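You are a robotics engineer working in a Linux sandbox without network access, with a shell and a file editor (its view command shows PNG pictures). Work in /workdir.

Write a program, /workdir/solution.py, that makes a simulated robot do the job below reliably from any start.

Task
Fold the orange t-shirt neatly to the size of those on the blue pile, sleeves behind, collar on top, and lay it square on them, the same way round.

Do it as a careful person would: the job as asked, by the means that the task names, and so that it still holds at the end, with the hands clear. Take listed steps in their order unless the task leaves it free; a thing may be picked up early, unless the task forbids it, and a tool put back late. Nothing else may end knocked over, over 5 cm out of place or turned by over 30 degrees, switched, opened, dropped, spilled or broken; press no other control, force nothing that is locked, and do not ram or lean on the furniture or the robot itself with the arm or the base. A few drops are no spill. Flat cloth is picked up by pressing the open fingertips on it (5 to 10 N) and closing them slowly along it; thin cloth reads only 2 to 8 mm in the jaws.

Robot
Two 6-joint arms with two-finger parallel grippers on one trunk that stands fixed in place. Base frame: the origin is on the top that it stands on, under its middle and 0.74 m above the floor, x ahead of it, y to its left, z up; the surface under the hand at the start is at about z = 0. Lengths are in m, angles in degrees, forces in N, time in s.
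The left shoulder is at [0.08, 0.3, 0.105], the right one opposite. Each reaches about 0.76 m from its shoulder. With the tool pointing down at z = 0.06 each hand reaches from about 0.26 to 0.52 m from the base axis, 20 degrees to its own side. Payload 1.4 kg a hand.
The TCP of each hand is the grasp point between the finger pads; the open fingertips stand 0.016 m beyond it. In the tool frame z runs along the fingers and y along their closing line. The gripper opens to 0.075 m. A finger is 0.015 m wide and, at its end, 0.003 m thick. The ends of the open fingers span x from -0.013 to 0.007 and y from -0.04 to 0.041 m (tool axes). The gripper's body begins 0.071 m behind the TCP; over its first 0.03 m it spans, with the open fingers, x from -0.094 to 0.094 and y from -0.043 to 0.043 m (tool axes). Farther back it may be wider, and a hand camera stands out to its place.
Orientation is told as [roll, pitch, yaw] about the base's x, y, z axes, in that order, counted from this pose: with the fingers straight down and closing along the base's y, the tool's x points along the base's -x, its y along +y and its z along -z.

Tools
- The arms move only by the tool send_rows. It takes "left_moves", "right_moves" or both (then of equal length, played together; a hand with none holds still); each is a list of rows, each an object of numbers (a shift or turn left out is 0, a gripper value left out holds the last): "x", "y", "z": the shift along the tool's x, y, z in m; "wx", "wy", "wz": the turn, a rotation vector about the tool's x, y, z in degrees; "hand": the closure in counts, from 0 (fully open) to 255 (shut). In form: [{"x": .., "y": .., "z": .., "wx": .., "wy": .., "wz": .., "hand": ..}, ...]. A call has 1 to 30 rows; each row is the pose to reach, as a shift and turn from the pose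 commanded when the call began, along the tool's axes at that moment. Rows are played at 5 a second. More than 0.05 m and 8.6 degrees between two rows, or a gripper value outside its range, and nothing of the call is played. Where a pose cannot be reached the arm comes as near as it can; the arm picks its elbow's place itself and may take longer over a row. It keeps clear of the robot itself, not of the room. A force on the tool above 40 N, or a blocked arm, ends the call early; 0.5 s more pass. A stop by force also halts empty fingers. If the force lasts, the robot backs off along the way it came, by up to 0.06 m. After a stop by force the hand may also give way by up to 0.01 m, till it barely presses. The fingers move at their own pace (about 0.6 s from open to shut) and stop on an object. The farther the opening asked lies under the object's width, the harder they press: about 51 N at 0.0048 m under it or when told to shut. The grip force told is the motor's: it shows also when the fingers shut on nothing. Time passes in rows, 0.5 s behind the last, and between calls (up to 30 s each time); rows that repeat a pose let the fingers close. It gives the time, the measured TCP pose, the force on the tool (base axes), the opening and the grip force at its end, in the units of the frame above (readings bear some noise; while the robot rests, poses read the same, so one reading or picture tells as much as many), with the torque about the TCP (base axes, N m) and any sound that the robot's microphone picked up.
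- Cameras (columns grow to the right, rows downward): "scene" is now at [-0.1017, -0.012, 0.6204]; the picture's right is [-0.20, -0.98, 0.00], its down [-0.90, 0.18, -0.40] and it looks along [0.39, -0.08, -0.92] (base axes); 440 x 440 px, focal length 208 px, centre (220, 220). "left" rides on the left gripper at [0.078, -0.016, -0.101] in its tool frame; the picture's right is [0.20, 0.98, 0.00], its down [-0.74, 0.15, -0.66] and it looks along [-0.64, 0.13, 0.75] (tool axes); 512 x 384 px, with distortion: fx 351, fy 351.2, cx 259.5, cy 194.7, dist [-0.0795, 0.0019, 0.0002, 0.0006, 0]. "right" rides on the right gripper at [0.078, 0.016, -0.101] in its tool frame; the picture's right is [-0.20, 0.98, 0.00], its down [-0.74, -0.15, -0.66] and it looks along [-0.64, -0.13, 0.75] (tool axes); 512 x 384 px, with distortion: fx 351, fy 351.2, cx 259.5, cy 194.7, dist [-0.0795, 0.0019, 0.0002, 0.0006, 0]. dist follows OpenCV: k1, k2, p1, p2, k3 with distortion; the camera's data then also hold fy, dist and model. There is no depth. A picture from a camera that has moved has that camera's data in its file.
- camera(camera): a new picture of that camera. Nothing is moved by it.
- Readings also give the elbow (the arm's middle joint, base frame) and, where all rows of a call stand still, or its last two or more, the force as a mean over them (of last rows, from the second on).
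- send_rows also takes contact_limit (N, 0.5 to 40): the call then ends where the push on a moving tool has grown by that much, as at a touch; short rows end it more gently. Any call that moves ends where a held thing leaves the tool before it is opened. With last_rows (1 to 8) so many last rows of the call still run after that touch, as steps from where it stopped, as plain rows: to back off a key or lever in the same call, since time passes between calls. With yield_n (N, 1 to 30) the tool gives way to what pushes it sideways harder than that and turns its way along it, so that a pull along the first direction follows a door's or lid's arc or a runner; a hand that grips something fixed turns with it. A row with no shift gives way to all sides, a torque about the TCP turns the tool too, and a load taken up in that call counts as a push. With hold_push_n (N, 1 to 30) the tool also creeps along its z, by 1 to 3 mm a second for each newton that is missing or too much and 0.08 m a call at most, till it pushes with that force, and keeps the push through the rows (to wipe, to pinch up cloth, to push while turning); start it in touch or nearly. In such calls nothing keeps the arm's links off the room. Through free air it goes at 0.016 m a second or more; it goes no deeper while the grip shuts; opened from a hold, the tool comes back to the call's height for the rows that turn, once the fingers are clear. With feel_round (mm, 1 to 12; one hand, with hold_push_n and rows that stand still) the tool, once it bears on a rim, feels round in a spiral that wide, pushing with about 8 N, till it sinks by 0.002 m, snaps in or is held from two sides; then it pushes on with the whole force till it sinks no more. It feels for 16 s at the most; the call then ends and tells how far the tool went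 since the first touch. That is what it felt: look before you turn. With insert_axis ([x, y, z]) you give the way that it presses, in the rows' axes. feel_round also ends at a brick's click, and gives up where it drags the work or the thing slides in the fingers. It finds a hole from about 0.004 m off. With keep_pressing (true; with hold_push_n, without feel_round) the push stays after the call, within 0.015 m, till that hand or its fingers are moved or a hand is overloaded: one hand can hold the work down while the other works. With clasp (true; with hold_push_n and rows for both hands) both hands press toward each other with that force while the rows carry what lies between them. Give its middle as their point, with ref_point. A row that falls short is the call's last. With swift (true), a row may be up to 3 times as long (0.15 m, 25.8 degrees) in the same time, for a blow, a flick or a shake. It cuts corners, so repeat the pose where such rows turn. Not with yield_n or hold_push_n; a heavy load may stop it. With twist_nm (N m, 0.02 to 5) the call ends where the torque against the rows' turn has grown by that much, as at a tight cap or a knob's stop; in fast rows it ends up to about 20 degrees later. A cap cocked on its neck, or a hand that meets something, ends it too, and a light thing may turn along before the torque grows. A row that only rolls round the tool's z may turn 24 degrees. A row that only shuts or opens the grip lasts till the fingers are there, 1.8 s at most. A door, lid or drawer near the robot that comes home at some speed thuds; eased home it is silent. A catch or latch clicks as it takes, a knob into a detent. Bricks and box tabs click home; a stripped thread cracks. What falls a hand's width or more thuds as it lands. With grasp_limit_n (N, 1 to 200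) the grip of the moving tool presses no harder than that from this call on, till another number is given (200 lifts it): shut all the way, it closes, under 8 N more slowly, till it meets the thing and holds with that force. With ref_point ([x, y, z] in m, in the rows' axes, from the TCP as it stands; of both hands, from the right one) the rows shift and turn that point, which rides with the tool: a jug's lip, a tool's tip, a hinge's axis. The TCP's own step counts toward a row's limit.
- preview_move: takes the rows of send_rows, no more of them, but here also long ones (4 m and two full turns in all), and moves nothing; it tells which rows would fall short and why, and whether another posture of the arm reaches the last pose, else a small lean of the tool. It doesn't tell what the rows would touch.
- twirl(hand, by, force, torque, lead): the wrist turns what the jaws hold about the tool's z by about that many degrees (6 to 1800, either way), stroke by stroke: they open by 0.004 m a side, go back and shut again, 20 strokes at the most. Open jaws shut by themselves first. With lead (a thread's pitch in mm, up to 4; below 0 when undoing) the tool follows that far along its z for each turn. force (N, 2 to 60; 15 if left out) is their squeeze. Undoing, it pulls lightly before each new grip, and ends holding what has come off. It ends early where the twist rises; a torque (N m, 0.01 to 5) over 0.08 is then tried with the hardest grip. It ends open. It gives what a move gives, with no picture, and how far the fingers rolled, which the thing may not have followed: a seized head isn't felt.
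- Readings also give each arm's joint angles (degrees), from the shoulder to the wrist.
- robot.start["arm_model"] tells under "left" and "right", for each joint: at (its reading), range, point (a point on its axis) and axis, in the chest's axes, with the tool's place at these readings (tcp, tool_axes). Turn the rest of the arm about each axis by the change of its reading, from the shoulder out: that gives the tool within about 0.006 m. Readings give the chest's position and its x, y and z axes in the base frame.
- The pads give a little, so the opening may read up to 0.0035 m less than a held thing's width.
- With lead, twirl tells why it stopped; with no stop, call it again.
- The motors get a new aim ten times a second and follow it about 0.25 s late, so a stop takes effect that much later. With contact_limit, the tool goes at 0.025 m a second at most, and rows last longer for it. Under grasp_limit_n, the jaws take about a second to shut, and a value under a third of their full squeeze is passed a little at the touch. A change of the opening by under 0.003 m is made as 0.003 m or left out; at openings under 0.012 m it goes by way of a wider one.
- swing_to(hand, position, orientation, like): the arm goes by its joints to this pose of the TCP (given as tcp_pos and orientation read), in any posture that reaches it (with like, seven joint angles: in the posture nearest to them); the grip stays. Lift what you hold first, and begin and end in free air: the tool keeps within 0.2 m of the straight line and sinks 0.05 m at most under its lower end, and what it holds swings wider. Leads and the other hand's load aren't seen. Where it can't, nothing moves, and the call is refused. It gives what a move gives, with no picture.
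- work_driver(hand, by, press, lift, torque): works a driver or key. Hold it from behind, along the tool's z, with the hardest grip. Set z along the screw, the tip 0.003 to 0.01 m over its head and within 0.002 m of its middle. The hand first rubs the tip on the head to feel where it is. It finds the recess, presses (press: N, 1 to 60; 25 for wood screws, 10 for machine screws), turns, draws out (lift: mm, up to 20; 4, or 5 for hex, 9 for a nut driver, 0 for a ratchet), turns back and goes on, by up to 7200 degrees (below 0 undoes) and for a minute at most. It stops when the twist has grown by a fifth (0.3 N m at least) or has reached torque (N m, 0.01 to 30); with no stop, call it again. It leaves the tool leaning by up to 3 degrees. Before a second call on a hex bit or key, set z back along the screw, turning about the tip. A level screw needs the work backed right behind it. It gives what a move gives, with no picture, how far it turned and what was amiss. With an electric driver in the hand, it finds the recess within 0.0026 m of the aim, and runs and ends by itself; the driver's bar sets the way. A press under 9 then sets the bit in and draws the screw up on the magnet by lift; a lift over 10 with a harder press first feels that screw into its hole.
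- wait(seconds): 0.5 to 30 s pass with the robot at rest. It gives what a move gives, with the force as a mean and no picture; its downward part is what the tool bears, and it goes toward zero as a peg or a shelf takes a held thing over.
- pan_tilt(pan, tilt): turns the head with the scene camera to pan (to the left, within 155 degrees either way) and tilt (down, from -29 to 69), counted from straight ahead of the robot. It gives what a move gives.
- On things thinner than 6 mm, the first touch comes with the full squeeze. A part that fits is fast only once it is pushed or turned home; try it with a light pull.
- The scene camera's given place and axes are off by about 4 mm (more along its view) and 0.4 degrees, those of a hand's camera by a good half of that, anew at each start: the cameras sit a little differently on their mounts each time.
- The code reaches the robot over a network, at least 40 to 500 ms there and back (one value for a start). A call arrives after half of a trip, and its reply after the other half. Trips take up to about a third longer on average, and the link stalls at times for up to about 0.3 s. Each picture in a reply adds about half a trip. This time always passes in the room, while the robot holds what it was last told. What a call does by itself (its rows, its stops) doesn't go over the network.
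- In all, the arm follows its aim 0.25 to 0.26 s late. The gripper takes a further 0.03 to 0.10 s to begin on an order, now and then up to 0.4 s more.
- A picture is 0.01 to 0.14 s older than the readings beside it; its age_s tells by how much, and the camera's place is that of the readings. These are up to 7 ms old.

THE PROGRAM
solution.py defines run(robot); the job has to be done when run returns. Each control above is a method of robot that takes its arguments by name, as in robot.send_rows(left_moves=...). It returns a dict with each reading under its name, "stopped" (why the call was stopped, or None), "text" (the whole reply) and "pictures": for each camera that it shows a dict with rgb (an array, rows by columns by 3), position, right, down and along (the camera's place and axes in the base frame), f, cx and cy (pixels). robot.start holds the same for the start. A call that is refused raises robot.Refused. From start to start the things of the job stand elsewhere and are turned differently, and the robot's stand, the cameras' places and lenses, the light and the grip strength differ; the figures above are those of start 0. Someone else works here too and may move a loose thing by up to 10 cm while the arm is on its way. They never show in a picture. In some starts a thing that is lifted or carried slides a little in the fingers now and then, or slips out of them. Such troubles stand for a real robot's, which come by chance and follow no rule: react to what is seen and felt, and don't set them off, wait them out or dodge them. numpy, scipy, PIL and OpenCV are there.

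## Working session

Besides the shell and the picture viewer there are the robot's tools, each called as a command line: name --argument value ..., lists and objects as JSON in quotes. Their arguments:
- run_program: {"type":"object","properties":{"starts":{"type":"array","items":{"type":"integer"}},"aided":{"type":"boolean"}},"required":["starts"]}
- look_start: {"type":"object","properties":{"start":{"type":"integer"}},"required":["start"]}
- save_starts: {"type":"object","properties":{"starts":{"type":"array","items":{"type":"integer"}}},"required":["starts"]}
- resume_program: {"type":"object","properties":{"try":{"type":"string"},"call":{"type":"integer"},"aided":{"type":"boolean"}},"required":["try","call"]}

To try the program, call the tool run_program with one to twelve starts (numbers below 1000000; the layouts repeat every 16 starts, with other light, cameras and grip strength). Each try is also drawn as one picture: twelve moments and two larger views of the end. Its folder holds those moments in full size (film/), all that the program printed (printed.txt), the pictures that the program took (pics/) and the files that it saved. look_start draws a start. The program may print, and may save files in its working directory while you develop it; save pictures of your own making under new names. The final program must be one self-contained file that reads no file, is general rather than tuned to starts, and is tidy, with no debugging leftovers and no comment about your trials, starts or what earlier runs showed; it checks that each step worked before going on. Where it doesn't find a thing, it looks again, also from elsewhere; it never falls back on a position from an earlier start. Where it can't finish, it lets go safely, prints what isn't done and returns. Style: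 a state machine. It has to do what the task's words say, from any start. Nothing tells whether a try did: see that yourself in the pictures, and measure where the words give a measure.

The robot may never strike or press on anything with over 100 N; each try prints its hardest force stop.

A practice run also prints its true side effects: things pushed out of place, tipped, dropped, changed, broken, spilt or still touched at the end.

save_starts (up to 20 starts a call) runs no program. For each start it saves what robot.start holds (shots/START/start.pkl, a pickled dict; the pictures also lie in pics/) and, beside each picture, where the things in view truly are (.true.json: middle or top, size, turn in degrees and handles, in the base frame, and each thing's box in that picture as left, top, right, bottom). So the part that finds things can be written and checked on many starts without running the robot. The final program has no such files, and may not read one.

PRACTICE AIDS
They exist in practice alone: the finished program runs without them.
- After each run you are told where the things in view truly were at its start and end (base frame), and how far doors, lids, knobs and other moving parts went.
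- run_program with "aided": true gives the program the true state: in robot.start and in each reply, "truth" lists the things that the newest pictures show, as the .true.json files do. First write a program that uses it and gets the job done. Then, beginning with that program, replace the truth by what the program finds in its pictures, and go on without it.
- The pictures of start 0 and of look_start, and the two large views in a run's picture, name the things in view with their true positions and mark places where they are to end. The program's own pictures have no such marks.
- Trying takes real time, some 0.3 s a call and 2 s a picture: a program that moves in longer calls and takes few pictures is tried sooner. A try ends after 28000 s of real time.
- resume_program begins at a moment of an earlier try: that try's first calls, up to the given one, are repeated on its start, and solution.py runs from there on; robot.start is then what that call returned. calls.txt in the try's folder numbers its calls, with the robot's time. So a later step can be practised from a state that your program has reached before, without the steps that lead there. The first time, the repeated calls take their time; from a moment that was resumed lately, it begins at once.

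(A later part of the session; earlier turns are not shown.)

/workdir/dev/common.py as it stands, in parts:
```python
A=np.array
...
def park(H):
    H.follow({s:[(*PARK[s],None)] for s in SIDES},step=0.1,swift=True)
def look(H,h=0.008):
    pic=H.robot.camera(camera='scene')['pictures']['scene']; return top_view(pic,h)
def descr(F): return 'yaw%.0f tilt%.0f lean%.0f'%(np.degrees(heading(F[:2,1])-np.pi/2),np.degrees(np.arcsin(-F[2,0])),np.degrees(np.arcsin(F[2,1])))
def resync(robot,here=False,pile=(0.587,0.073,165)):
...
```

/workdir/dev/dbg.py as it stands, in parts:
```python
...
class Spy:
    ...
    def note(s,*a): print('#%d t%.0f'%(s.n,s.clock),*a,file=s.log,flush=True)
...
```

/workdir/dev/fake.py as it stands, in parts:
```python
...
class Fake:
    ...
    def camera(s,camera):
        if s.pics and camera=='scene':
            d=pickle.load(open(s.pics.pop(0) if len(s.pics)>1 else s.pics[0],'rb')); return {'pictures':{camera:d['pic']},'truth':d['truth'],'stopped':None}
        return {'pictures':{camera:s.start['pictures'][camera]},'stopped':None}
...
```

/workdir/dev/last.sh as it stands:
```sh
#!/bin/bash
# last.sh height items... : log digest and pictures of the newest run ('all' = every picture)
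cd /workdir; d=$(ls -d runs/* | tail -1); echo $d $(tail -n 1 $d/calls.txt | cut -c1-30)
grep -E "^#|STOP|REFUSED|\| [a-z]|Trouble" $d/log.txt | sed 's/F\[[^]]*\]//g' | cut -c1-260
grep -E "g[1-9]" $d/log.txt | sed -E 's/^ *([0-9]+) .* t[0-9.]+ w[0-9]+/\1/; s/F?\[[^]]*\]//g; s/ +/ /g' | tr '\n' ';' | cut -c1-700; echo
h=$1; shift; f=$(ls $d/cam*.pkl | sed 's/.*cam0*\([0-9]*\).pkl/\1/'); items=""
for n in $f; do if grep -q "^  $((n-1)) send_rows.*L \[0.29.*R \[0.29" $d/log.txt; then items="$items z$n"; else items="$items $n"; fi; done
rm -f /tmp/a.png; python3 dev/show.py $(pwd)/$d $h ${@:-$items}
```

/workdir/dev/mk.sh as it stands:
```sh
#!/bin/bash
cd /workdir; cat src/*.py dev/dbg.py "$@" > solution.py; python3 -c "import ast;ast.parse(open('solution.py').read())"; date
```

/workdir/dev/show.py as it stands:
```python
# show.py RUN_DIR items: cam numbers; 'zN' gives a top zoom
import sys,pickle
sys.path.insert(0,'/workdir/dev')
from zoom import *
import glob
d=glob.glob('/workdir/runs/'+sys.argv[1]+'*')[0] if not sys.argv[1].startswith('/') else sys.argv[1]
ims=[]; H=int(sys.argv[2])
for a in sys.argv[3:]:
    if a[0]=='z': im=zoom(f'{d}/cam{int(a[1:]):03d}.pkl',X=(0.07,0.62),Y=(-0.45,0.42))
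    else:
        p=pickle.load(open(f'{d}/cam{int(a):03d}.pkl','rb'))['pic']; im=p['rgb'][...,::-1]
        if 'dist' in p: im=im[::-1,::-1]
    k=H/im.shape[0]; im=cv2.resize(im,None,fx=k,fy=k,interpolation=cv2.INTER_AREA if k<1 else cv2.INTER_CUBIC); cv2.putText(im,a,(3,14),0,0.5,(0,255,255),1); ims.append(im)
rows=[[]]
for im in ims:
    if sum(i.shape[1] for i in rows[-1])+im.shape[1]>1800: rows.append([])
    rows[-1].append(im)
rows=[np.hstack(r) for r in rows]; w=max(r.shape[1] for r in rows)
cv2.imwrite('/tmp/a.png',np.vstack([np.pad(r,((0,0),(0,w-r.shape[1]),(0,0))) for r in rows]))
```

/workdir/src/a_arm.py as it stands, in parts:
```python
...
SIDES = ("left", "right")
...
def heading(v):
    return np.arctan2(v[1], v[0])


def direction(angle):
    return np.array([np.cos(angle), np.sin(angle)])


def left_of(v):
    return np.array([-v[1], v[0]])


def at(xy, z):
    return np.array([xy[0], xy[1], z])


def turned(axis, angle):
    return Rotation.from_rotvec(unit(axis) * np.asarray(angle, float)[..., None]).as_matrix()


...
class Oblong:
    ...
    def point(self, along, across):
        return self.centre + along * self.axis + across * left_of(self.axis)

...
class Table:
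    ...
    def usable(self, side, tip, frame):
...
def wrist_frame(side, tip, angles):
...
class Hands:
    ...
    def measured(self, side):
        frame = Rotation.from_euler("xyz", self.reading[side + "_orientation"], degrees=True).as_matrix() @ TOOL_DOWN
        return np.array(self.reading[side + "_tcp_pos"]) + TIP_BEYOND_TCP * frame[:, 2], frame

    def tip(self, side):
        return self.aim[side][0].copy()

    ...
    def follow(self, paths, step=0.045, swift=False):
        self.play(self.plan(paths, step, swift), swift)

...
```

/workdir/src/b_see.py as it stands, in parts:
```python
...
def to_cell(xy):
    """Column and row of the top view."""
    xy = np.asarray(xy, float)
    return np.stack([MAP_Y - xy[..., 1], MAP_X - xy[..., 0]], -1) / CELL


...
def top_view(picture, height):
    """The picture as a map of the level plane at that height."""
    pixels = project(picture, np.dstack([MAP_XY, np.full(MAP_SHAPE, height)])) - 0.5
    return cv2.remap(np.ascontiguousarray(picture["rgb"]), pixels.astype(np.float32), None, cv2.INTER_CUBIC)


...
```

```bash
cd /workdir && for f in 2 3 4 5 6 7 8; do echo "=== exp$f"; cat dev/exp$f.py | cut -c1-300; done; cat dev/zoom.py; cat dev/feas2.py
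```

```text
=== exp2
def resync(robot):
    robot=Spy(robot)
    robot.start=robot.wait(seconds=0.5)
    H=Hands(robot)
    for s in SIDES: H.swing(s,*PARK[s])
    return robot,H
def run(robot):
    robot,H=resync(robot)
    try:
        if START==4: G={'left':((0.425,0.0),np.radians(-20)),'right':((0.25,-0.212),np.radians(-62))}; x0,x1,yc=0.56,0.17,-0.06
        else: G={'left':((0.262,0.203),np.radians(60)),'right':((0.428,-0.04),np.radians(12))}; x0,x1,yc=0.5,0.15,0.0
        F={s:best_frame(s,np.array(G[s][0]),G[s][1],slack=10)[1] for s in SIDES}
        robot.note({s:(np.degrees(heading(-F[s][:2,0])).round(),F[s][:,2].round(2)) for s in SIDES})
        pinch(H,{s:(np.array(G[s][0]),F[s]) for s in SIDES},0.04)
        for s in SIDES: robot.camera(camera=s)
        D=np.linalg.norm(np.array(G['left'][0])-G['right'][0])+0.005
        u=np.array(G['left'][0])-G['right'][0]; turn=Rotation.from_euler('z',np.pi/2-heading(u)).as_matrix()
        sg={'left':1,'right':-1}
        H.follow({s:[(at(H.tip(s),0.1),None,None),(np.array([0.42,yc+sg[s]*D/2,0.44]),turn@F[s],None)] for s in SIDES})
        H.follow({s:[(np.array([0.42,yc+sg[s]*D/2,z]),turn@F[s],None) for z in (0.35,0.44,0.35,0.44,0.44)] for s in SIDES},step=0.14,swift=True)
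        robot.camera(camera='scene')
        H.follow({s:[(np.array([x0,yc+sg[s]*D/2,0.38]),turn@F[s],None),(np.array([x1+0.05,yc+sg[s]*D/2,0.04]),turn@F[s],None),(np.array([x1,yc+sg[s]*D/2,0.008]),None,None)] for s in SIDES})
        robot.camera(camera='scene')
        H.follow({s:[(H.tip(s),None,0.03),(H.tip(s)+[-0.02,0,0.01],None,0.04),(H.tip(s)+[-0.03,0,0.1],None,None)] for s in SIDES})
        park(H); v=look(H); save_top(robot,v,'flat')
    except Exception as e:
        robot.note('EXC',traceback.format_exc()); print('EXC',e)
=== exp3
def run(robot):
    H=Hands(robot); rng=np.random.default_rng(START); out=[]
    for s in SIDES: H.swing(s,*PARK[s])
    t0=time.time()
    def prev(paths):
        r=robot.preview_move(**{s+'_moves':[H._row(s,p,F,0.04) for p,F in path] for s,path in paths.items()})
        if len(out)<3: print({k:v for k,v in r.items()})
        out.append((paths,r['text']))
    while time.time()-t0<200 and len(out)<600:
        if START%2==0:
            s=SIDES[rng.integers(2)]
            az=rng.uniform(-0.7,1.9)*(-1 if s=='left' else 1); r=rng.uniform(0.08,0.3); z=rng.choice([0.,0.,0.05,0.12])
            p=at(ARM_BASE[s]+r*direction(az),z); F=tool_frame(az+rng.uniform(-2,2),np.radians(rng.uniform(-30,35)))
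            p0=at(ARM_BASE[s]+0.32*direction(az*0.6),0.08); F0=tool_frame(az*0.6,0.1)
            p1=at(ARM_BASE[s]+0.32*direction(az),z)
            if not (solve_arm(s,p,F)[1] and solve_arm(s,p1,F)[1]): continue
            prev({s:[(p0,F0),(p1,F),(p,F)]})
        else:
            c=rng.uniform([0.18,-0.2],[0.5,0.2]); u=direction(np.pi/2+rng.uniform(-1.7,1.7)); d=rng.uniform(0.08,0.3); z=rng.choice([0.,0.,0.1])
            paths={}
            for s,k in zip(SIDES,(1,-1)):
                p=at(c+k*u*d/2,z); az=heading(p[:2]-ARM_BASE[s]); F=tool_frame(az+rng.uniform(-1.8,1.8),np.radians(rng.uniform(-15,40)))
                p1=p+at(k*u*0.05,0)+[0,k*0.07,0]
                if solve_arm(s,p,F)[1] and solve_arm(s,p1,F)[1] and min(np.linalg.norm(q[:2]-ARM_BASE[s]) for q in (p,p1))>0.24: paths[s]=[(p1,F),(p,F)]
            if len(paths)==2: prev(paths)
    pickle.dump(out,open('prev.pkl','wb')); print(len(out))
=== exp4
def run(robot):
    robot,H=resync(robot)
    try:
        G={'left':(A([0.503,0.122]),np.radians(0)),'right':(A([0.497,-0.15]),np.radians(-20))}
        yc=-0.05; D=0.285; sg={'left':1,'right':-1}
        Q={s:A([0.58,yc+sg[s]*D/2]) for s in SIDES}
        F={s:frames_for(s,[G[s],(Q[s],0.)],slack=45)[1] for s in SIDES}
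        robot.note({s:[descr(f) for f in F[s]] for s in SIDES})
        pinch(H,{s:(G[s][0],F[s][0]) for s in SIDES},0.04)
        H.follow({s:[(at(H.tip(s),0.1),None,None),(A([0.33,Q[s][1],0.46]),F[s][1],None)] for s in SIDES})
        H.follow({s:[(A([0.33,Q[s][1],z]),F[s][1],None) for z in (0.38,0.48,0.38,0.48,0.48)] for s in SIDES},step=0.14,swift=True)
        robot.camera(camera='scene')
        H.follow({s:[(A([0.23,Q[s][1],0.44]),F[s][1],None),(A([0.5,Q[s][1],0.08]),F[s][1],None),(at(Q[s],0.01),F[s][1],None)] for s in SIDES})
        robot.camera(camera='scene')
        H.follow({s:[(H.tip(s),None,0.03),(H.tip(s)+[0.02,0,0.01],None,0.04),(H.tip(s)+[0.02,0,0.1],None,None)] for s in SIDES})
        park(H); v=look(H); save_top(robot,v,'flat')
    except Exception as e:
        robot.note('EXC',traceback.format_exc()); print('EXC',e)
=== exp5
def run(robot):
    robot,H=resync(robot)
    try:
        O=A([0.214,-0.102]); a=direction(np.radians(7)); l=left_of(a)
        peek(H,'left',A([0.47,-0.2,0.01]),dist=0.5,elev=20)
        edge_fold(H,'right',A([0.47,-0.231]),l,0.062,lean=50,spy=lambda p:robot.camera(camera='left'))
        H.follow({'right':[(*PARK['right'],None)]},step=0.1,swift=True); robot.camera(camera='left')
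        park(H); look(H)
    except Exception as e:
        robot.note('EXC',traceback.format_exc()); print('EXC',e)
=== exp6
def run(robot):
    robot,H=resync(robot)
    try:
        P={'left':A([0.366,0.0]),'right':A([0.378,-0.362])}
        F={'left':tool_frame(-np.pi/2,0.),'right':tool_frame(-np.pi/2,0.45)}
        pinch3(H,{s:(P[s],F[s]) for s in SIDES})
        Y={'left':0.015,'right':-0.353}; fr={s:(F[s],A([0,0,0])) for s in SIDES}
        H.follow({s:[(at(H.tip(s),0.1),None,None)] for s in SIDES})
        rail(H,Y,fr,[(0.42,0.39,60)])
        rail(H,Y,fr,[(0.42,z,60) for z in (0.29,0.39,0.29,0.39,0.39)],step=0.14,swift=True)
        robot.camera(camera='scene')
        rail(H,Y,fr,[(0.56,0.35,65),(0.54,0.31,60),(0.28,0.08,10),(0.21,0.02,0),(0.2,0.005,-10)])
        let_go(H,SIDES,0.02)
        park(H); look(H)
    except Exception as e:
        robot.note('EXC',traceback.format_exc()); print('EXC',e)
=== exp7
def probe(H,s,p,F,op,z,tag):
    r=H.robot
    H.follow({s:[(at(p,0.08),F,op)]},step=0.1,swift=True)
    H.follow({s:[(at(p,zz),F,None) for zz in (0.035,z+0.012,z,z)]})
    f=H.reading[s+'_ft_force'][2]; tz=H.measured(s)[0][2]
    r.camera(camera=s)
    os_=np.linspace(op,0,5)[1:]
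    H.follow({s:[(at(p,z+0.0006*(i+1)),F,o) for i,o in enumerate(list(os_)+[0,0])]+[(at(p,z+0.012),F,0),(at(p,0.03),F,0),(at(p,0.06),F,0)]})
    r.camera(camera=s)
    r.note(tag,'Fz',f,'tipz %.4f'%tz,'w',H.width(s),'g',H.reading[s+'_grip_force'])
    H.follow({s:[(at(p,0.03),F,0),(at(p,0.01),F,0),(at(p,0.01),F,0.02),(at(p,0.012),F,0.02),(at(p,0.06),F,0.02)]})
def run(robot):
    robot,H=resync(robot)
    try:
        probe(H,'right',A([0.378,-0.362]),tool_frame(-np.pi/2,0.45),0.035,-0.008,'hem across tilt26')
        probe(H,'right',A([0.28,-0.362]),tool_frame(-np.pi/2,0.45),0.045,-0.012,'hem across tilt26 deeper')
        probe(H,'right',A([0.38,-0.25]),tool_frame(-np.pi/2,0.),0.035,-0.008,'mid')
        probe(H,'right',A([0.33,-0.368]),tool_frame(0.,0.),0.04,-0.008,'hem edge')
    except Exception as e:
        robot.note('EXC',traceback.format_exc()); print('EXC',e)
=== exp8
def run(robot):
    out=[]
    def go(seq,move=False,**k):
        r=robot.send_rows(left_moves=[{'hand':float(closure(o)),'z':(0.001*(i+1)*(-1 if i%2 else 1) if move else 0)} for i,o in enumerate(seq)],**k)
        return r
    tests={'a':[[.03,.02,.01,0,0,0]],'b':[[.027,.018,.013,0,0,0]],'c':[[.027,.018,.013],[0,0]],'d':[[.028,.016,.006,0,0,0]],'e':[[0,0]],'f':[[.03,.024,.018,.012,.006,0,0,0]],'g':[[.03,.02,.01,0],[0]]}
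    for name,calls in tests.items():
        for move in (False,True):
            res=[]
            for rep in range(3):
                r0=go([.036,.036])
                for c in calls: r=go(c,move)
                res.append((r['left_gripper_width'],round(r['left_grip_force']),round(r['clock']-r0['clock'],1)))
            print(name,move,res)
    for lim in (30,45):
        r0=go([.036,.036],grasp_limit_n=200); r=go([0],grasp_limit_n=lim); print('lim',lim,r['left_gripper_width'],r['left_grip_force'],r['clock']-r0['clock'])
import sys,pickle
exec(open('/workdir/src/a_arm.py').read()); exec(open('/workdir/src/b_see.py').read())
def zoom(f,X=(0.05,0.6),Y=(-0.35,0.35),res=0.0008,z=0.004,grid=True):
    d=pickle.load(open(f,'rb')); p=d['pic']
    xs=np.arange(X[1],X[0],-res); ys=np.arange(Y[1],Y[0],-res)
    P=np.stack([*np.meshgrid(xs,ys,indexing='ij'),np.full((len(xs),len(ys)),z)],-1)
    im=cv2.remap(np.ascontiguousarray(p['rgb']),(project(p,P)-0.5).astype('f'),None,cv2.INTER_CUBIC)[...,::-1].copy()
    px=lambda q:(int((Y[1]-q[1])/res),int((X[1]-q[0])/res))
    if grid:
      for x in np.arange(-0.1,0.8,0.1):
        for y in np.arange(-0.5,0.6,0.1):
            cv2.drawMarker(im,px((x,y)),(0,0,0),cv2.MARKER_CROSS,7,1)
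            if abs(y-np.floor(Y[1]*10-.3)/10)<.01 or abs(x-np.floor(X[1]*10-.3)/10)<.01: cv2.putText(im,'%.1f,%.1f'%(x,y),px((x,y)),0,0.4,(0,0,0),1)
    for t in d['truth'] or []:
        if 'own_corners' in t:
            for q,c in zip(t['own_corners']+[t['neck']],[(0,255,0)]*2+[(255,255,0)]*2+[(255,0,255)]): cv2.circle(im,px(q),3,c,-1)
    return im
if __name__=='__main__':
    ims=[zoom(f) for f in sys.argv[1:]]
    if len(ims)%2 and len(ims)>1: ims.append(ims[0]*0)
    cv2.imwrite('/tmp/a.png',np.vstack([np.hstack(ims[i:i+2]) for i in range(0,len(ims),2)]))
exec(open('/workdir/dev/feas.py').read().split("if __name__")[0])
def opts(T,s,tip,maxt):
    tips=np.broadcast_to(tip,ANG.shape); F=wrist_frame(s,tips,ANG); ok=T.usable(s,tips,F)&(-F[:,2,2]>np.cos(np.radians(maxt)))
    i=np.flatnonzero(ok); i=i[::max(1,len(i)//150)]
    return arm_balls(s,tips[i],F[i])
for k,(x,y,yaw) in P.items():
    T=Table(); T.pile=p=Oblong((x,y),direction(np.radians(yaw+90)),0.229,0.189); T.room={'left':0.5,'right':0.42 if k==11 else 0.5}
    out=[]
    for name,e,Lt,w in (('fold',-p.axis,0.215,0.085),('collar',p.axis,0.215,0.075),('sideL',left_of(p.axis),0.185,0.09),('sideR',-left_of(p.axis),0.185,0.09)):
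        best=-1
        for sg in (1,-1):
            worst=1
            for s_ in np.linspace(0.04,Lt,5):
                c=p.centre+e*(s_-Lt/2); z=0.06+Lt-s_+(0.02 if s_<Lt else 0)
                B=[opts(T,s,at(c+left_of(e)*w*g*sg,z),65) for s,g in zip(SIDES,(1,-1))]
                worst=min(worst,room_between(B[0][:,None],B[1][None]).max() if len(B[0])*len(B[1]) else -1)
            best=max(best,worst)
        out.append('%s %.3f'%(name,best) if best>-1 else name+' -')
    print(k,' | '.join(out))
```

View /workdir/start0/pics/000_scene.png

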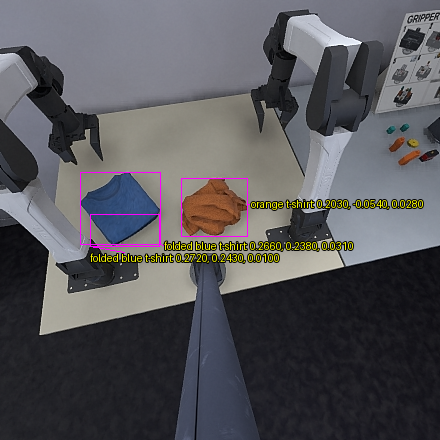

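```bash
cd /workdir && cat > dev/layouts.py <<'E'
import pickle,glob,json
exec(open('/workdir/src/a_arm.py').read()); exec(open('/workdir/src/b_see.py').read())
ims=[]
for k in range(16):
    s=pickle.load(open(f'shots/{k}/start.pkl','rb')); v=top_view(s['pictures']['scene'],0.02)[...,::-1].copy()
    t=json.load(open(glob.glob(f'shots/{k}/**/*scene*.true.json',recursive=True)[0]))
    t=t if isinstance(t,list) else t.get('things',t)
    b=[x for x in t if 'blue' in x['name']][0]
    c=np.array(b['centre'][:2]); a=direction(np.radians(b['yaw']+90))
    cv2.arrowedLine(v,tuple(to_cell(c).astype(int)),tuple(to_cell(c+0.11*a).astype(int)),(0,255,255),2)
    for y in (-.3,0,.3):
        for x in (.06,.3,.5): cv2.drawMarker(v,tuple(to_cell([x,y]).astype(int)),(0,0,255),0,9)
    cv2.putText(v,str(k),(5,60),0,1,(0,255,255),2)
    ims.append(cv2.resize(v[30:420],None,fx=0.73,fy=0.73,interpolation=cv2.INTER_AREA))
cv2.imwrite('/tmp/a.png',np.vstack([np.hstack(ims[i:i+4]) for i in range(0,16,4)]))
E
python3 dev/layouts.py; cat dev/feas.py
```

```text
exec(open('/workdir/src/a_arm.py').read())
P={0:(.266,.238,-60),1:(.404,-.183,81),2:(.365,-.209,78),3:(.352,-.151,81),4:(.247,.321,-88),5:(.315,-.233,67),6:(.347,-.284,66),7:(.353,-.303,95),8:(.226,-.108,109),9:(.326,-.16,81),10:(.309,-.168,87),11:(.587,.073,165),12:(.261,.311,-95),13:(.277,-.289,109),14:(.263,.251,-84),15:(.286,-.184,89)}
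ANG=np.radians(np.stack(np.meshgrid(np.arange(-150,11,10),np.arange(-75,76,15),np.arange(-105,106,15)),-1).reshape(-1,3))
def ok(T,s,tip):
    tips=np.broadcast_to(tip,ANG.shape); return T.usable(s,tips,wrist_frame(s,tips,ANG)).sum()>=3
if __name__=='__main__':
  for k,(x,y,yaw) in P.items():
    T=Table(); T.pile=p=Oblong((x,y),direction(np.radians(yaw+90)),0.229,0.189); T.room={'left':0.5,'right':0.42 if k==11 else 0.5}
    out=[]
    for al in (-1,1):
      for ac in (-1,1):
        end=p.point(al*0.1145,ac*0.0945); t=2*p.centre-end; e=unit(end-t)
        for s in SIDES:
            if not ok(T,s,at(t+e*0.275,0.06)): continue
            # lowest s at which the lay line z=0.05+(0.29-s) is usable all the way on
            last=None
            for ss in np.arange(0.26,0.0,-0.02):
                if not ok(T,s,at(t+e*ss,0.05+0.29-ss)): break
                last=ss
            out.append('%s(%.2f,%.2f)%s:%s'%('F' if al<0 else 'C',*end,s[0],'-' if last is None else '%.2f'%(0.34-last)))
    print(k,' '.join(out))
```

View /tmp/a.png

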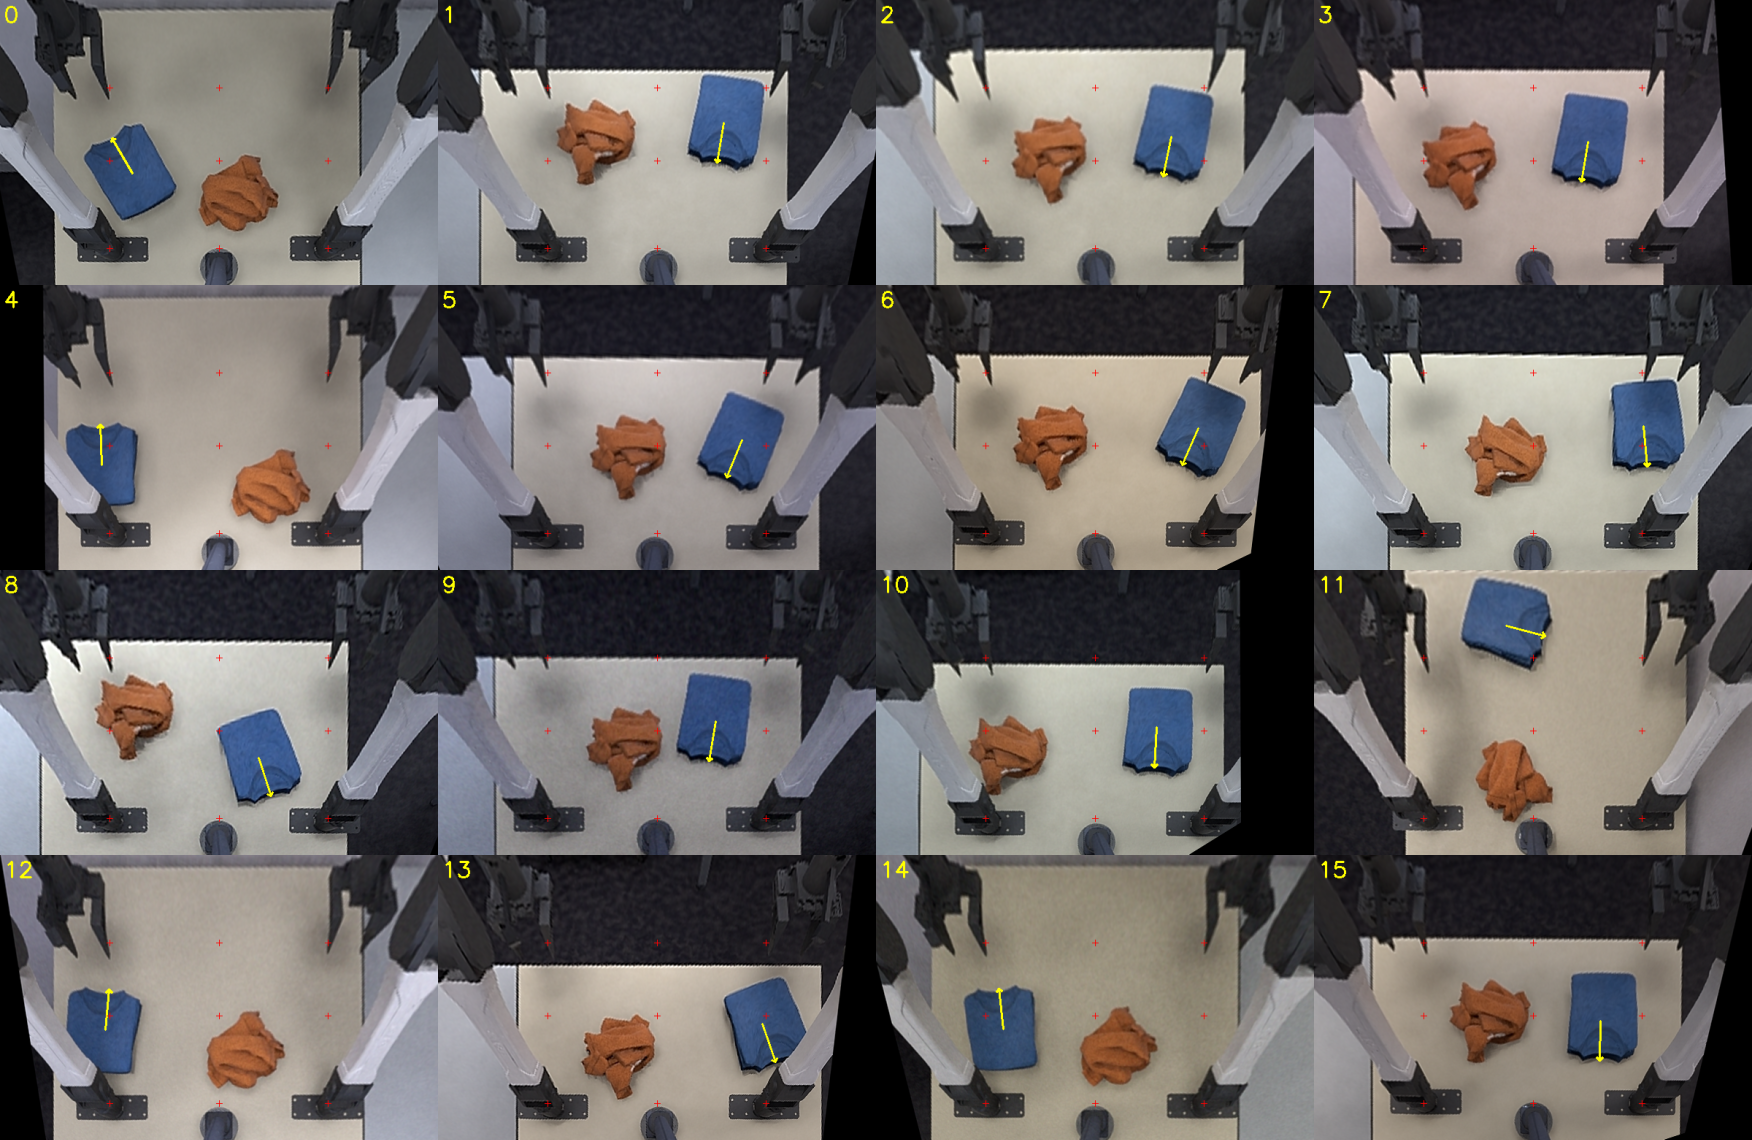

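```bash
cd /workdir && python3 dev/sheet.py 005 'line|diag' 220 && cp /tmp/a.png /tmp/b.png; python3 dev/show.py 063 420 $(ls runs/063*/cam*.pkl | sed 's/.*cam0*\([0-9]*\).pkl/\1/')
```

```text
(no output)
```

View /tmp/b.png

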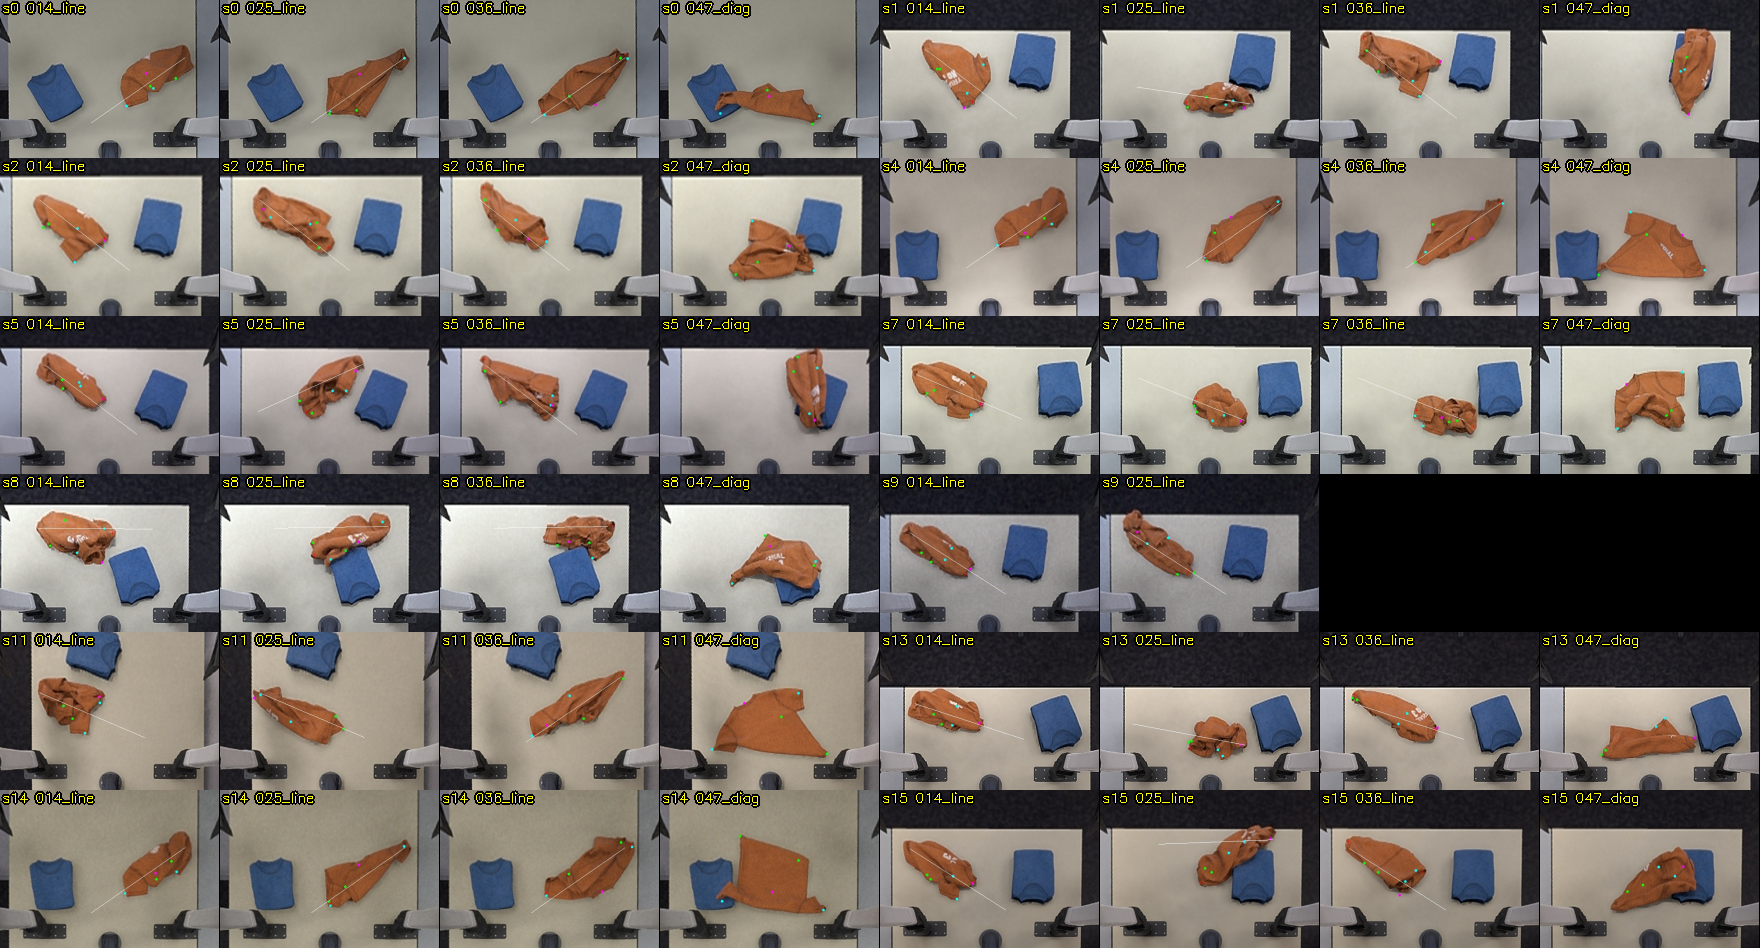

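View /tmp/a.png

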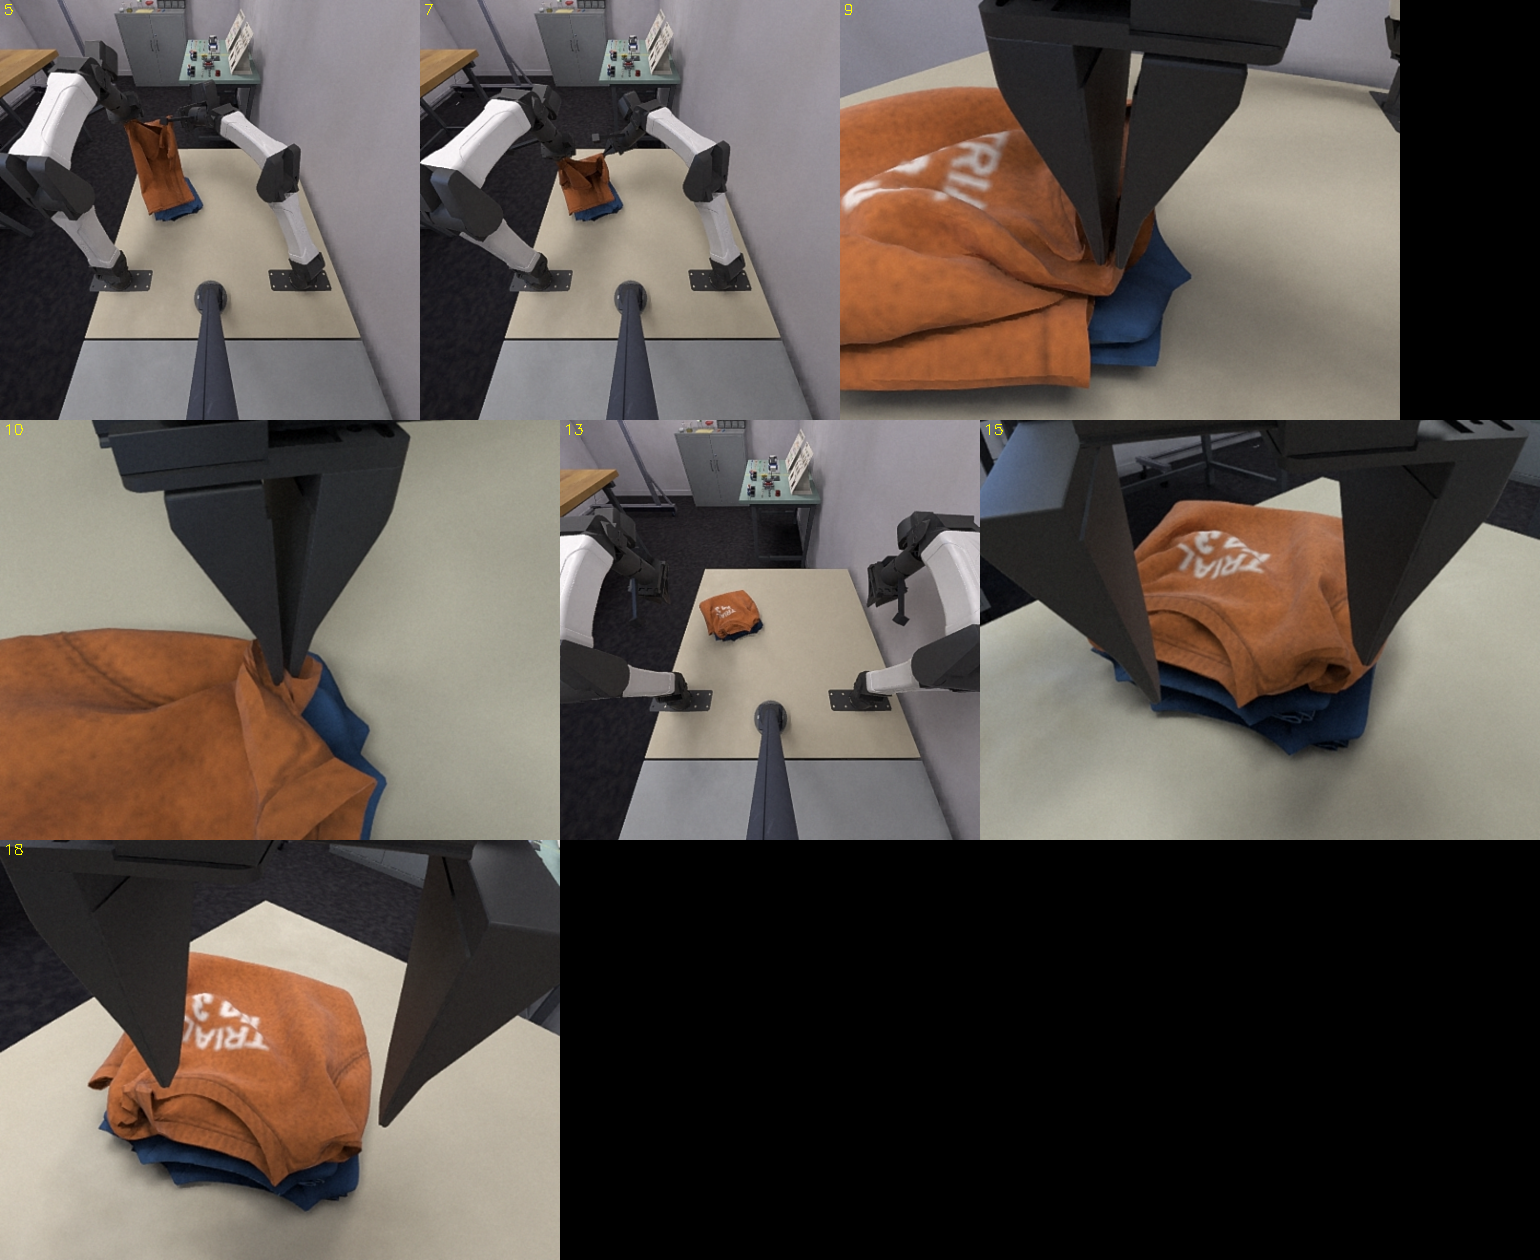

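```bash
cd /workdir && cat > dev/exp31.py <<'E'
def run(robot):
    robot,H=resync(robot,here=True,pile=(0.398,0.166,112))
    try:
        pile=H.table.pile; e=-pile.axis; O=pile.point(pile.length/2,0); l=left_of(e); sg={'left':1,'right':-1}; off=0.078
        F={s:H.aim[s][1] for s in SIDES}
        def go0(pts,**k): H.follow({s:[(A([x,y+sg[s]*off,z]),F[s],None) for x,y,z in pts] for s in SIDES},**k)
        G={s:turned([0,0,1],heading(e)+0.1-np.radians(15)*sg[s])@F[s] for s in SIDES}
        def go(pts,**k): H.follow({s:[(at(O+e*q+l*(t+sg[s]*off),z),G[s],None) for q,t,z in pts] for s in SIDES},**k)
        go0([(0.38,-0.12,0.17),(0.29,-0.14,0.31),(0.29,-0.14,0.345)],step=0.04)
        go([(0.04,-0.22,0.355)],step=0.035); robot.camera(camera='scene')
        go([(0.06,-0.15,0.36),(0.075,-0.08,0.375)],step=0.03); robot.camera(camera='scene')
        go([(0.085,-0.03,0.39),(0.09,0.0,0.40)],step=0.03); robot.camera(camera='scene')
        go([(0.09,0.04,0.405),(0.095,-0.025,0.405),(0.10,0.012,0.405),(0.105,0.0,0.405)],step=0.03); robot.camera(camera='scene')
        go([(0.2,0.0,0.31)],step=0.03); robot.camera(camera='scene')
    except Exception as e:
        robot.note('EXC',traceback.format_exc()); print('EXC',e)
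E
dev/mk.sh dev/common.py dev/exp31.py; ls -d runs/062*; sed -n 150,157p runs/062*/calls.txt | cut -c1-100
```

```text
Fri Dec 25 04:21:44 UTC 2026
runs/062_start11
150 205.5 s send_rows
151 205.6 s camera
152 205.8 s camera
153 209.6 s send_rows
154 209.7 s camera
155 209.8 s camera
156 212.8 s send_rows
157 212.9 s camera
```

resume_program --try "062_start11" --call 155 --aided true

```text
start 11: the program ran to its end; ended at 226 s after 14 calls; force stops 0; side effects: trial pile was pushed out of place; trial tee is still touched; picture: runs/065_start11/film.png
truly, at the start (base frame, m): orange t-shirt middle [0.16, 0.06, 0.028], its own corners (two of the hem, then the upper outer ends) [[0.184, 0.121, 0.002], [0.094, 0.101, 0.002], [0.064, 0.074, 0.001], [0.246, 0.096, 0.001]], the middle of its top edge [0.13, -0.037, 0.002], 21% lying open; folded blue t-shirt middle [0.587, 0.073, 0.031], turned 165.0 degrees; folded blue t-shirt middle [0.587, 0.064, 0.01], turned 162.0 degrees
truly, at the end (base frame, m): orange t-shirt middle [0.433, 0.191, 0.152], its own corners (two of the hem, then the upper outer ends) [[0.339, 0.09, 0.054], [0.25, 0.216, 0.026], [0.457, 0.182, 0.215], [0.445, 0.156, 0.19]], the middle of its top edge [0.473, 0.201, 0.304], 28% lying open; folded blue t-shirt middle [0.398, 0.166, 0.031], turned 112.0 degrees; folded blue t-shirt middle [0.403, 0.148, 0.01], turned 113.0 degrees
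```

```bash
cd /workdir && grep camera runs/065*/log.txt | cut -c1-200; python3 dev/show.py 065 560 $(ls runs/065*/cam*.pkl | sed 's/.*cam0*\([0-9]*\).pkl/\1/')
```

```text
  6 camera t217.4 w38 scene oc [[0.335, -0.123, 0.012], [0.307, -0.03, 0.007], [0.429, -0.103, 0.29], [0.387, -0.08, 0.257]] neck [0.407, -0.061, 0.356] open 0.15 top 0.379
  8 camera t219.6 w46 scene oc [[0.355, -0.014, 0.011], [0.29, 0.067, 0.007], [0.397, 0.042, 0.296], [0.353, 0.032, 0.277]] neck [0.381, 0.078, 0.376] open 0.15 top 0.398
  10 camera t221.2 w52 scene oc [[0.357, 0.027, 0.033], [0.272, 0.125, 0.031], [0.347, 0.14, 0.298], [0.349, 0.112, 0.288]] neck [0.367, 0.154, 0.397] open 0.17 top 0.421
  12 camera t223.5 w62 scene oc [[0.338, 0.091, 0.054], [0.259, 0.21, 0.03], [0.333, 0.162, 0.295], [0.364, 0.135, 0.296]] neck [0.378, 0.163, 0.399] open 0.16 top 0.428
  14 camera t225.4 w69 scene oc [[0.339, 0.091, 0.054], [0.25, 0.216, 0.026], [0.458, 0.182, 0.215], [0.445, 0.157, 0.19]] neck [0.474, 0.201, 0.304] open 0.28 top 0.336
```

View /tmp/a.png

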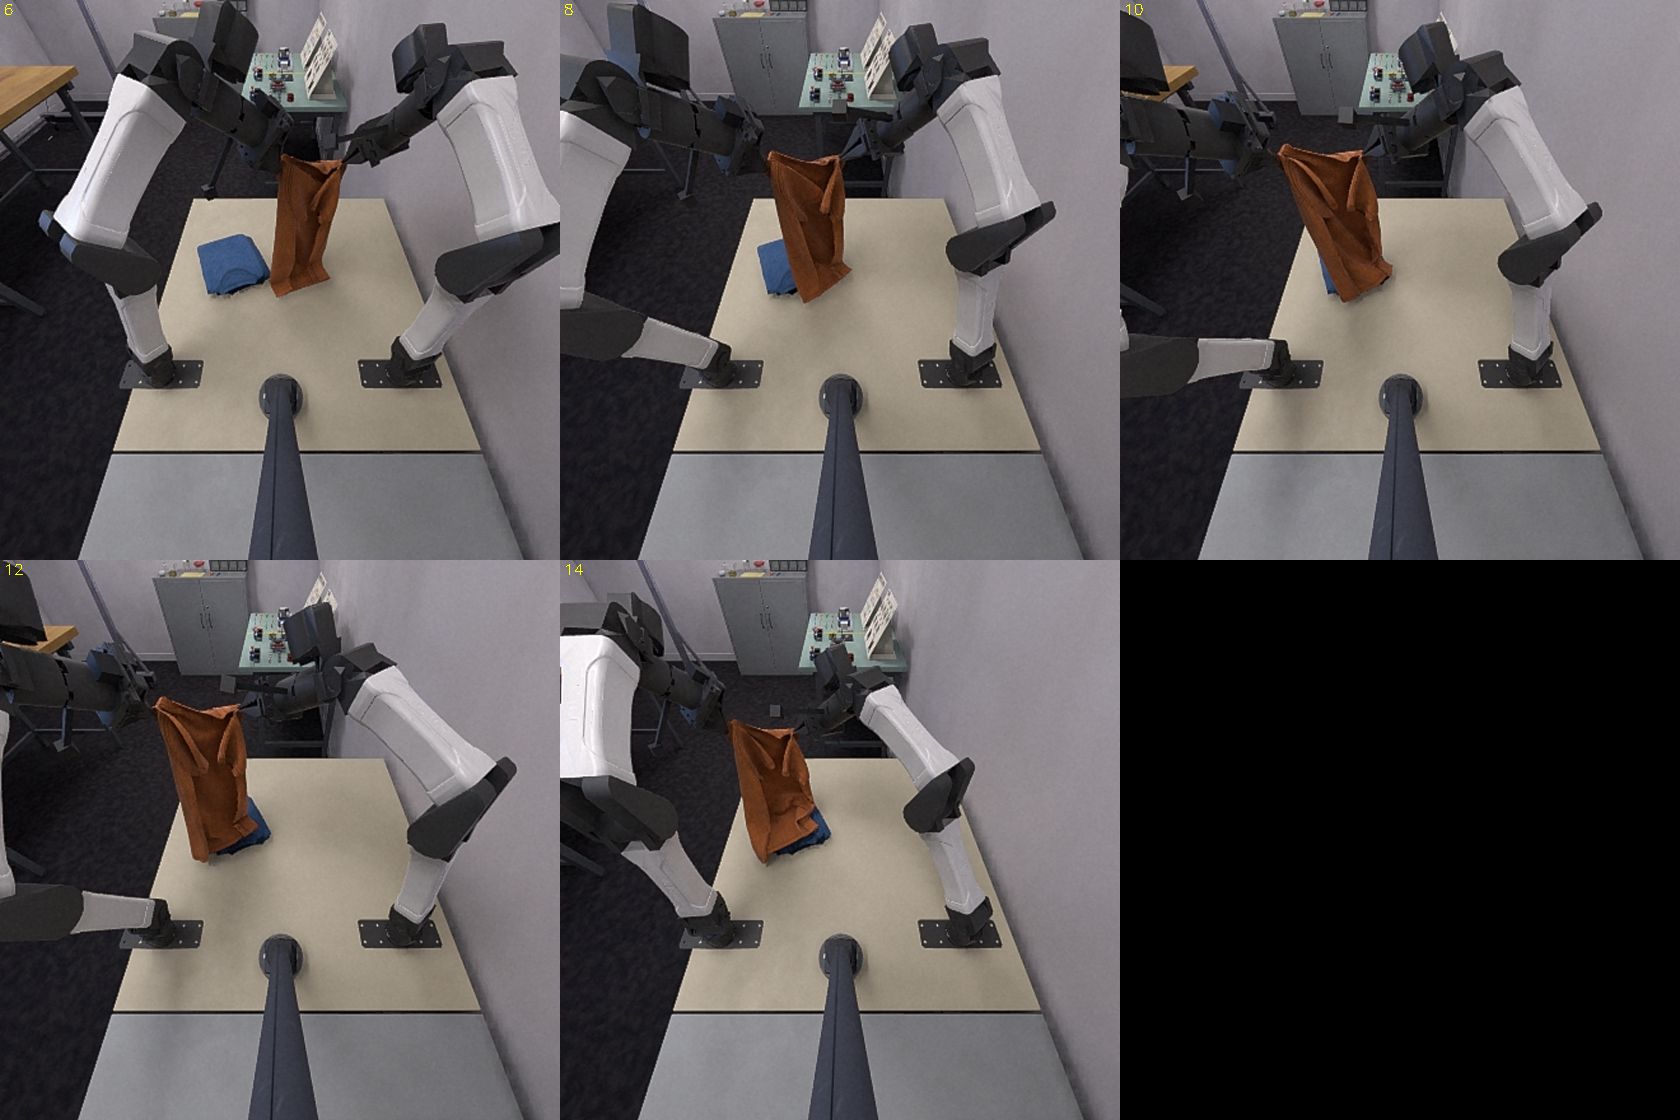

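```bash
cd /workdir && cat > dev/exp32.py <<'E'
LEANS=np.radians(np.stack(np.meshgrid(np.arange(-140,-19,5),np.arange(-60,61,5),[0]),-1).reshape(-1,3))
def leaning(T,s,tip,inward):
    tips=np.broadcast_to(tip,LEANS.shape); F=wrist_frame(s,tips,LEANS)
    lean=np.arctan2(F[:,:2,2]@inward,-F[:,2,2])
    ok=T.usable(s,tips,F)&(lean>np.radians(15))
    cost=np.where(ok,np.arccos(-F[:,2,2])+2*np.maximum(0,np.radians(25)-lean),np.inf)
    return cost.min(),F[cost.argmin()]
def run(robot):
    robot,H=resync(robot,pile=(0.398,0.166,112))
    try:
        p=H.table.pile; goal=A([0.56,0.07]); turn=np.radians(53); H.table.pile=None
        best=None
        for k in range(4):
            ts=np.linspace(0,1,5); P={}; tot=0
            for s,g in zip(SIDES,(1,-1)):
                half=(p.length if k%2==0 else p.width)/2; P[s]=[]
                for t in ts:
                    n=g*direction(heading(p.axis)+k*np.pi/2+turn*t); c=p.centre+(goal-p.centre)*t
                    co,F=leaning(H.table,s,at(c+n*half,0.012),-n); tot+=co; P[s].append((c+n*half,n,F))
            robot.note(k,tot)
            if best is None or tot<best[0]: best=(tot,P)
        P=best[1]; z=0.012
        H.follow({s:[(at(P[s][0][0]+P[s][0][1]*0.045,0.12),P[s][0][2],0.)] for s in SIDES},step=0.1,swift=True)
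        H.follow({s:[(at(P[s][0][0]+P[s][0][1]*d,zz),None,None) for d,zz in ((0.04,0.03),(0.035,z),(0.01,z),(-0.012,z),(-0.012,z))] for s in SIDES})
        robot.note({s:((H.measured(s)[0]-H.tip(s)).round(4).tolist(),H.reading[s+'_ft_force']) for s in SIDES})
        robot.camera(camera='left');robot.camera(camera='right')
        H.follow({s:[(at(q-n*0.012,z),F,None) for q,n,F in P[s][1:]] for s in SIDES},step=0.025)
        robot.note({s:((H.measured(s)[0]-H.tip(s)).round(4).tolist(),H.reading[s+'_ft_force']) for s in SIDES})
        robot.camera(camera='scene')
        H.follow({s:[(at(P[s][-1][0]+P[s][-1][1]*d,zz),None,None) for d,zz in ((0.035,z),(0.05,0.13))] for s in SIDES})
        park(H); look(H)
    except Exception as e:
        robot.note('EXC',traceback.format_exc()); print('EXC',e)
E
dev/mk.sh dev/common.py dev/exp32.py; python3 dev/fake.py 11; grep -E "^#|Trouble|Error" /tmp/fk_start11/log.txt
```

```text
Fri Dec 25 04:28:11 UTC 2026
11 clock 10
#3 t0 0 inf
#3 t0 1 inf
#3 t0 2 5.7436639537773235
#3 t0 3 inf
#5 t4 {'left': ([-0.0, 0.0, 0.0], [0.0, -0.2, -0.3]), 'right': ([0.0, -0.0, -0.0], [-0.1, -0.1, -0.7])}
#8 t7 {'left': ([-0.0, 0.0, -0.0], [0.0, -0.2, -0.3]), 'right': ([-0.0, -0.0, -0.0], [-0.1, -0.1, -0.7])}
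```

resume_program --try "063_start11" --call 181 --aided true

```text
start 11: the program ran to its end; ended at 251 s after 12 calls; force stops 0; side effects: trial pile was pushed out of place; picture: runs/066_start11/film.png
truly, at the start (base frame, m): orange t-shirt middle [0.16, 0.06, 0.028], its own corners (two of the hem, then the upper outer ends) [[0.184, 0.121, 0.002], [0.094, 0.101, 0.002], [0.064, 0.074, 0.001], [0.246, 0.096, 0.001]], the middle of its top edge [0.13, -0.037, 0.002], 21% lying open; folded blue t-shirt middle [0.587, 0.073, 0.031], turned 165.0 degrees; folded blue t-shirt middle [0.587, 0.064, 0.01], turned 162.0 degrees
truly, at the end (base frame, m): orange t-shirt middle [0.534, 0.092, 0.049], its own corners (two of the hem, then the upper outer ends) [[0.554, 0.012, 0.052], [0.454, 0.04, 0.048], [0.55, 0.068, 0.055], [0.616, 0.045, 0.042]], the middle of its top edge [0.517, -0.017, 0.043], 32% lying open; folded blue t-shirt middle [0.508, 0.092, 0.01], turned 154.0 degrees; folded blue t-shirt middle [0.53, 0.086, 0.031], turned 164.0 degrees
```

```bash
cd /workdir && dev/last.sh 500
```

```text
runs/066_start11 193 251.2 s camera
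#3 t240 0 inf
#3 t240 1 inf
#3 t240 2 5.7436639537773235
#3 t240 3 inf
#5 t244 {'left': ([0.0178, 0.0107, 0.0002], [6.3, 2.5, -0.2]), 'right': ([-0.0183, -0.0098, 0.0014], [-4.5, -3.9, 2.3])}
#8 t248 {'left': ([0.0007, 0.0109, -0.0027], [-5.8, 0.4, -0.7]), 'right': ([-0.0055, 0.0036, 0.0122], [-0.1, -0.5, 2.4])}
4 L w0.0000 g40 R w0.0000 g42 n=5;5 L w0.0000 g39 R w0.0000 g43 n=7;8 L w0.0000 g40 R w0.0000 g43 n=12;10 L w0.0000 g39 R w0.0000 g42 n=6;11 L w0.0000 g40 R w0.0000 g43 n=4;
```

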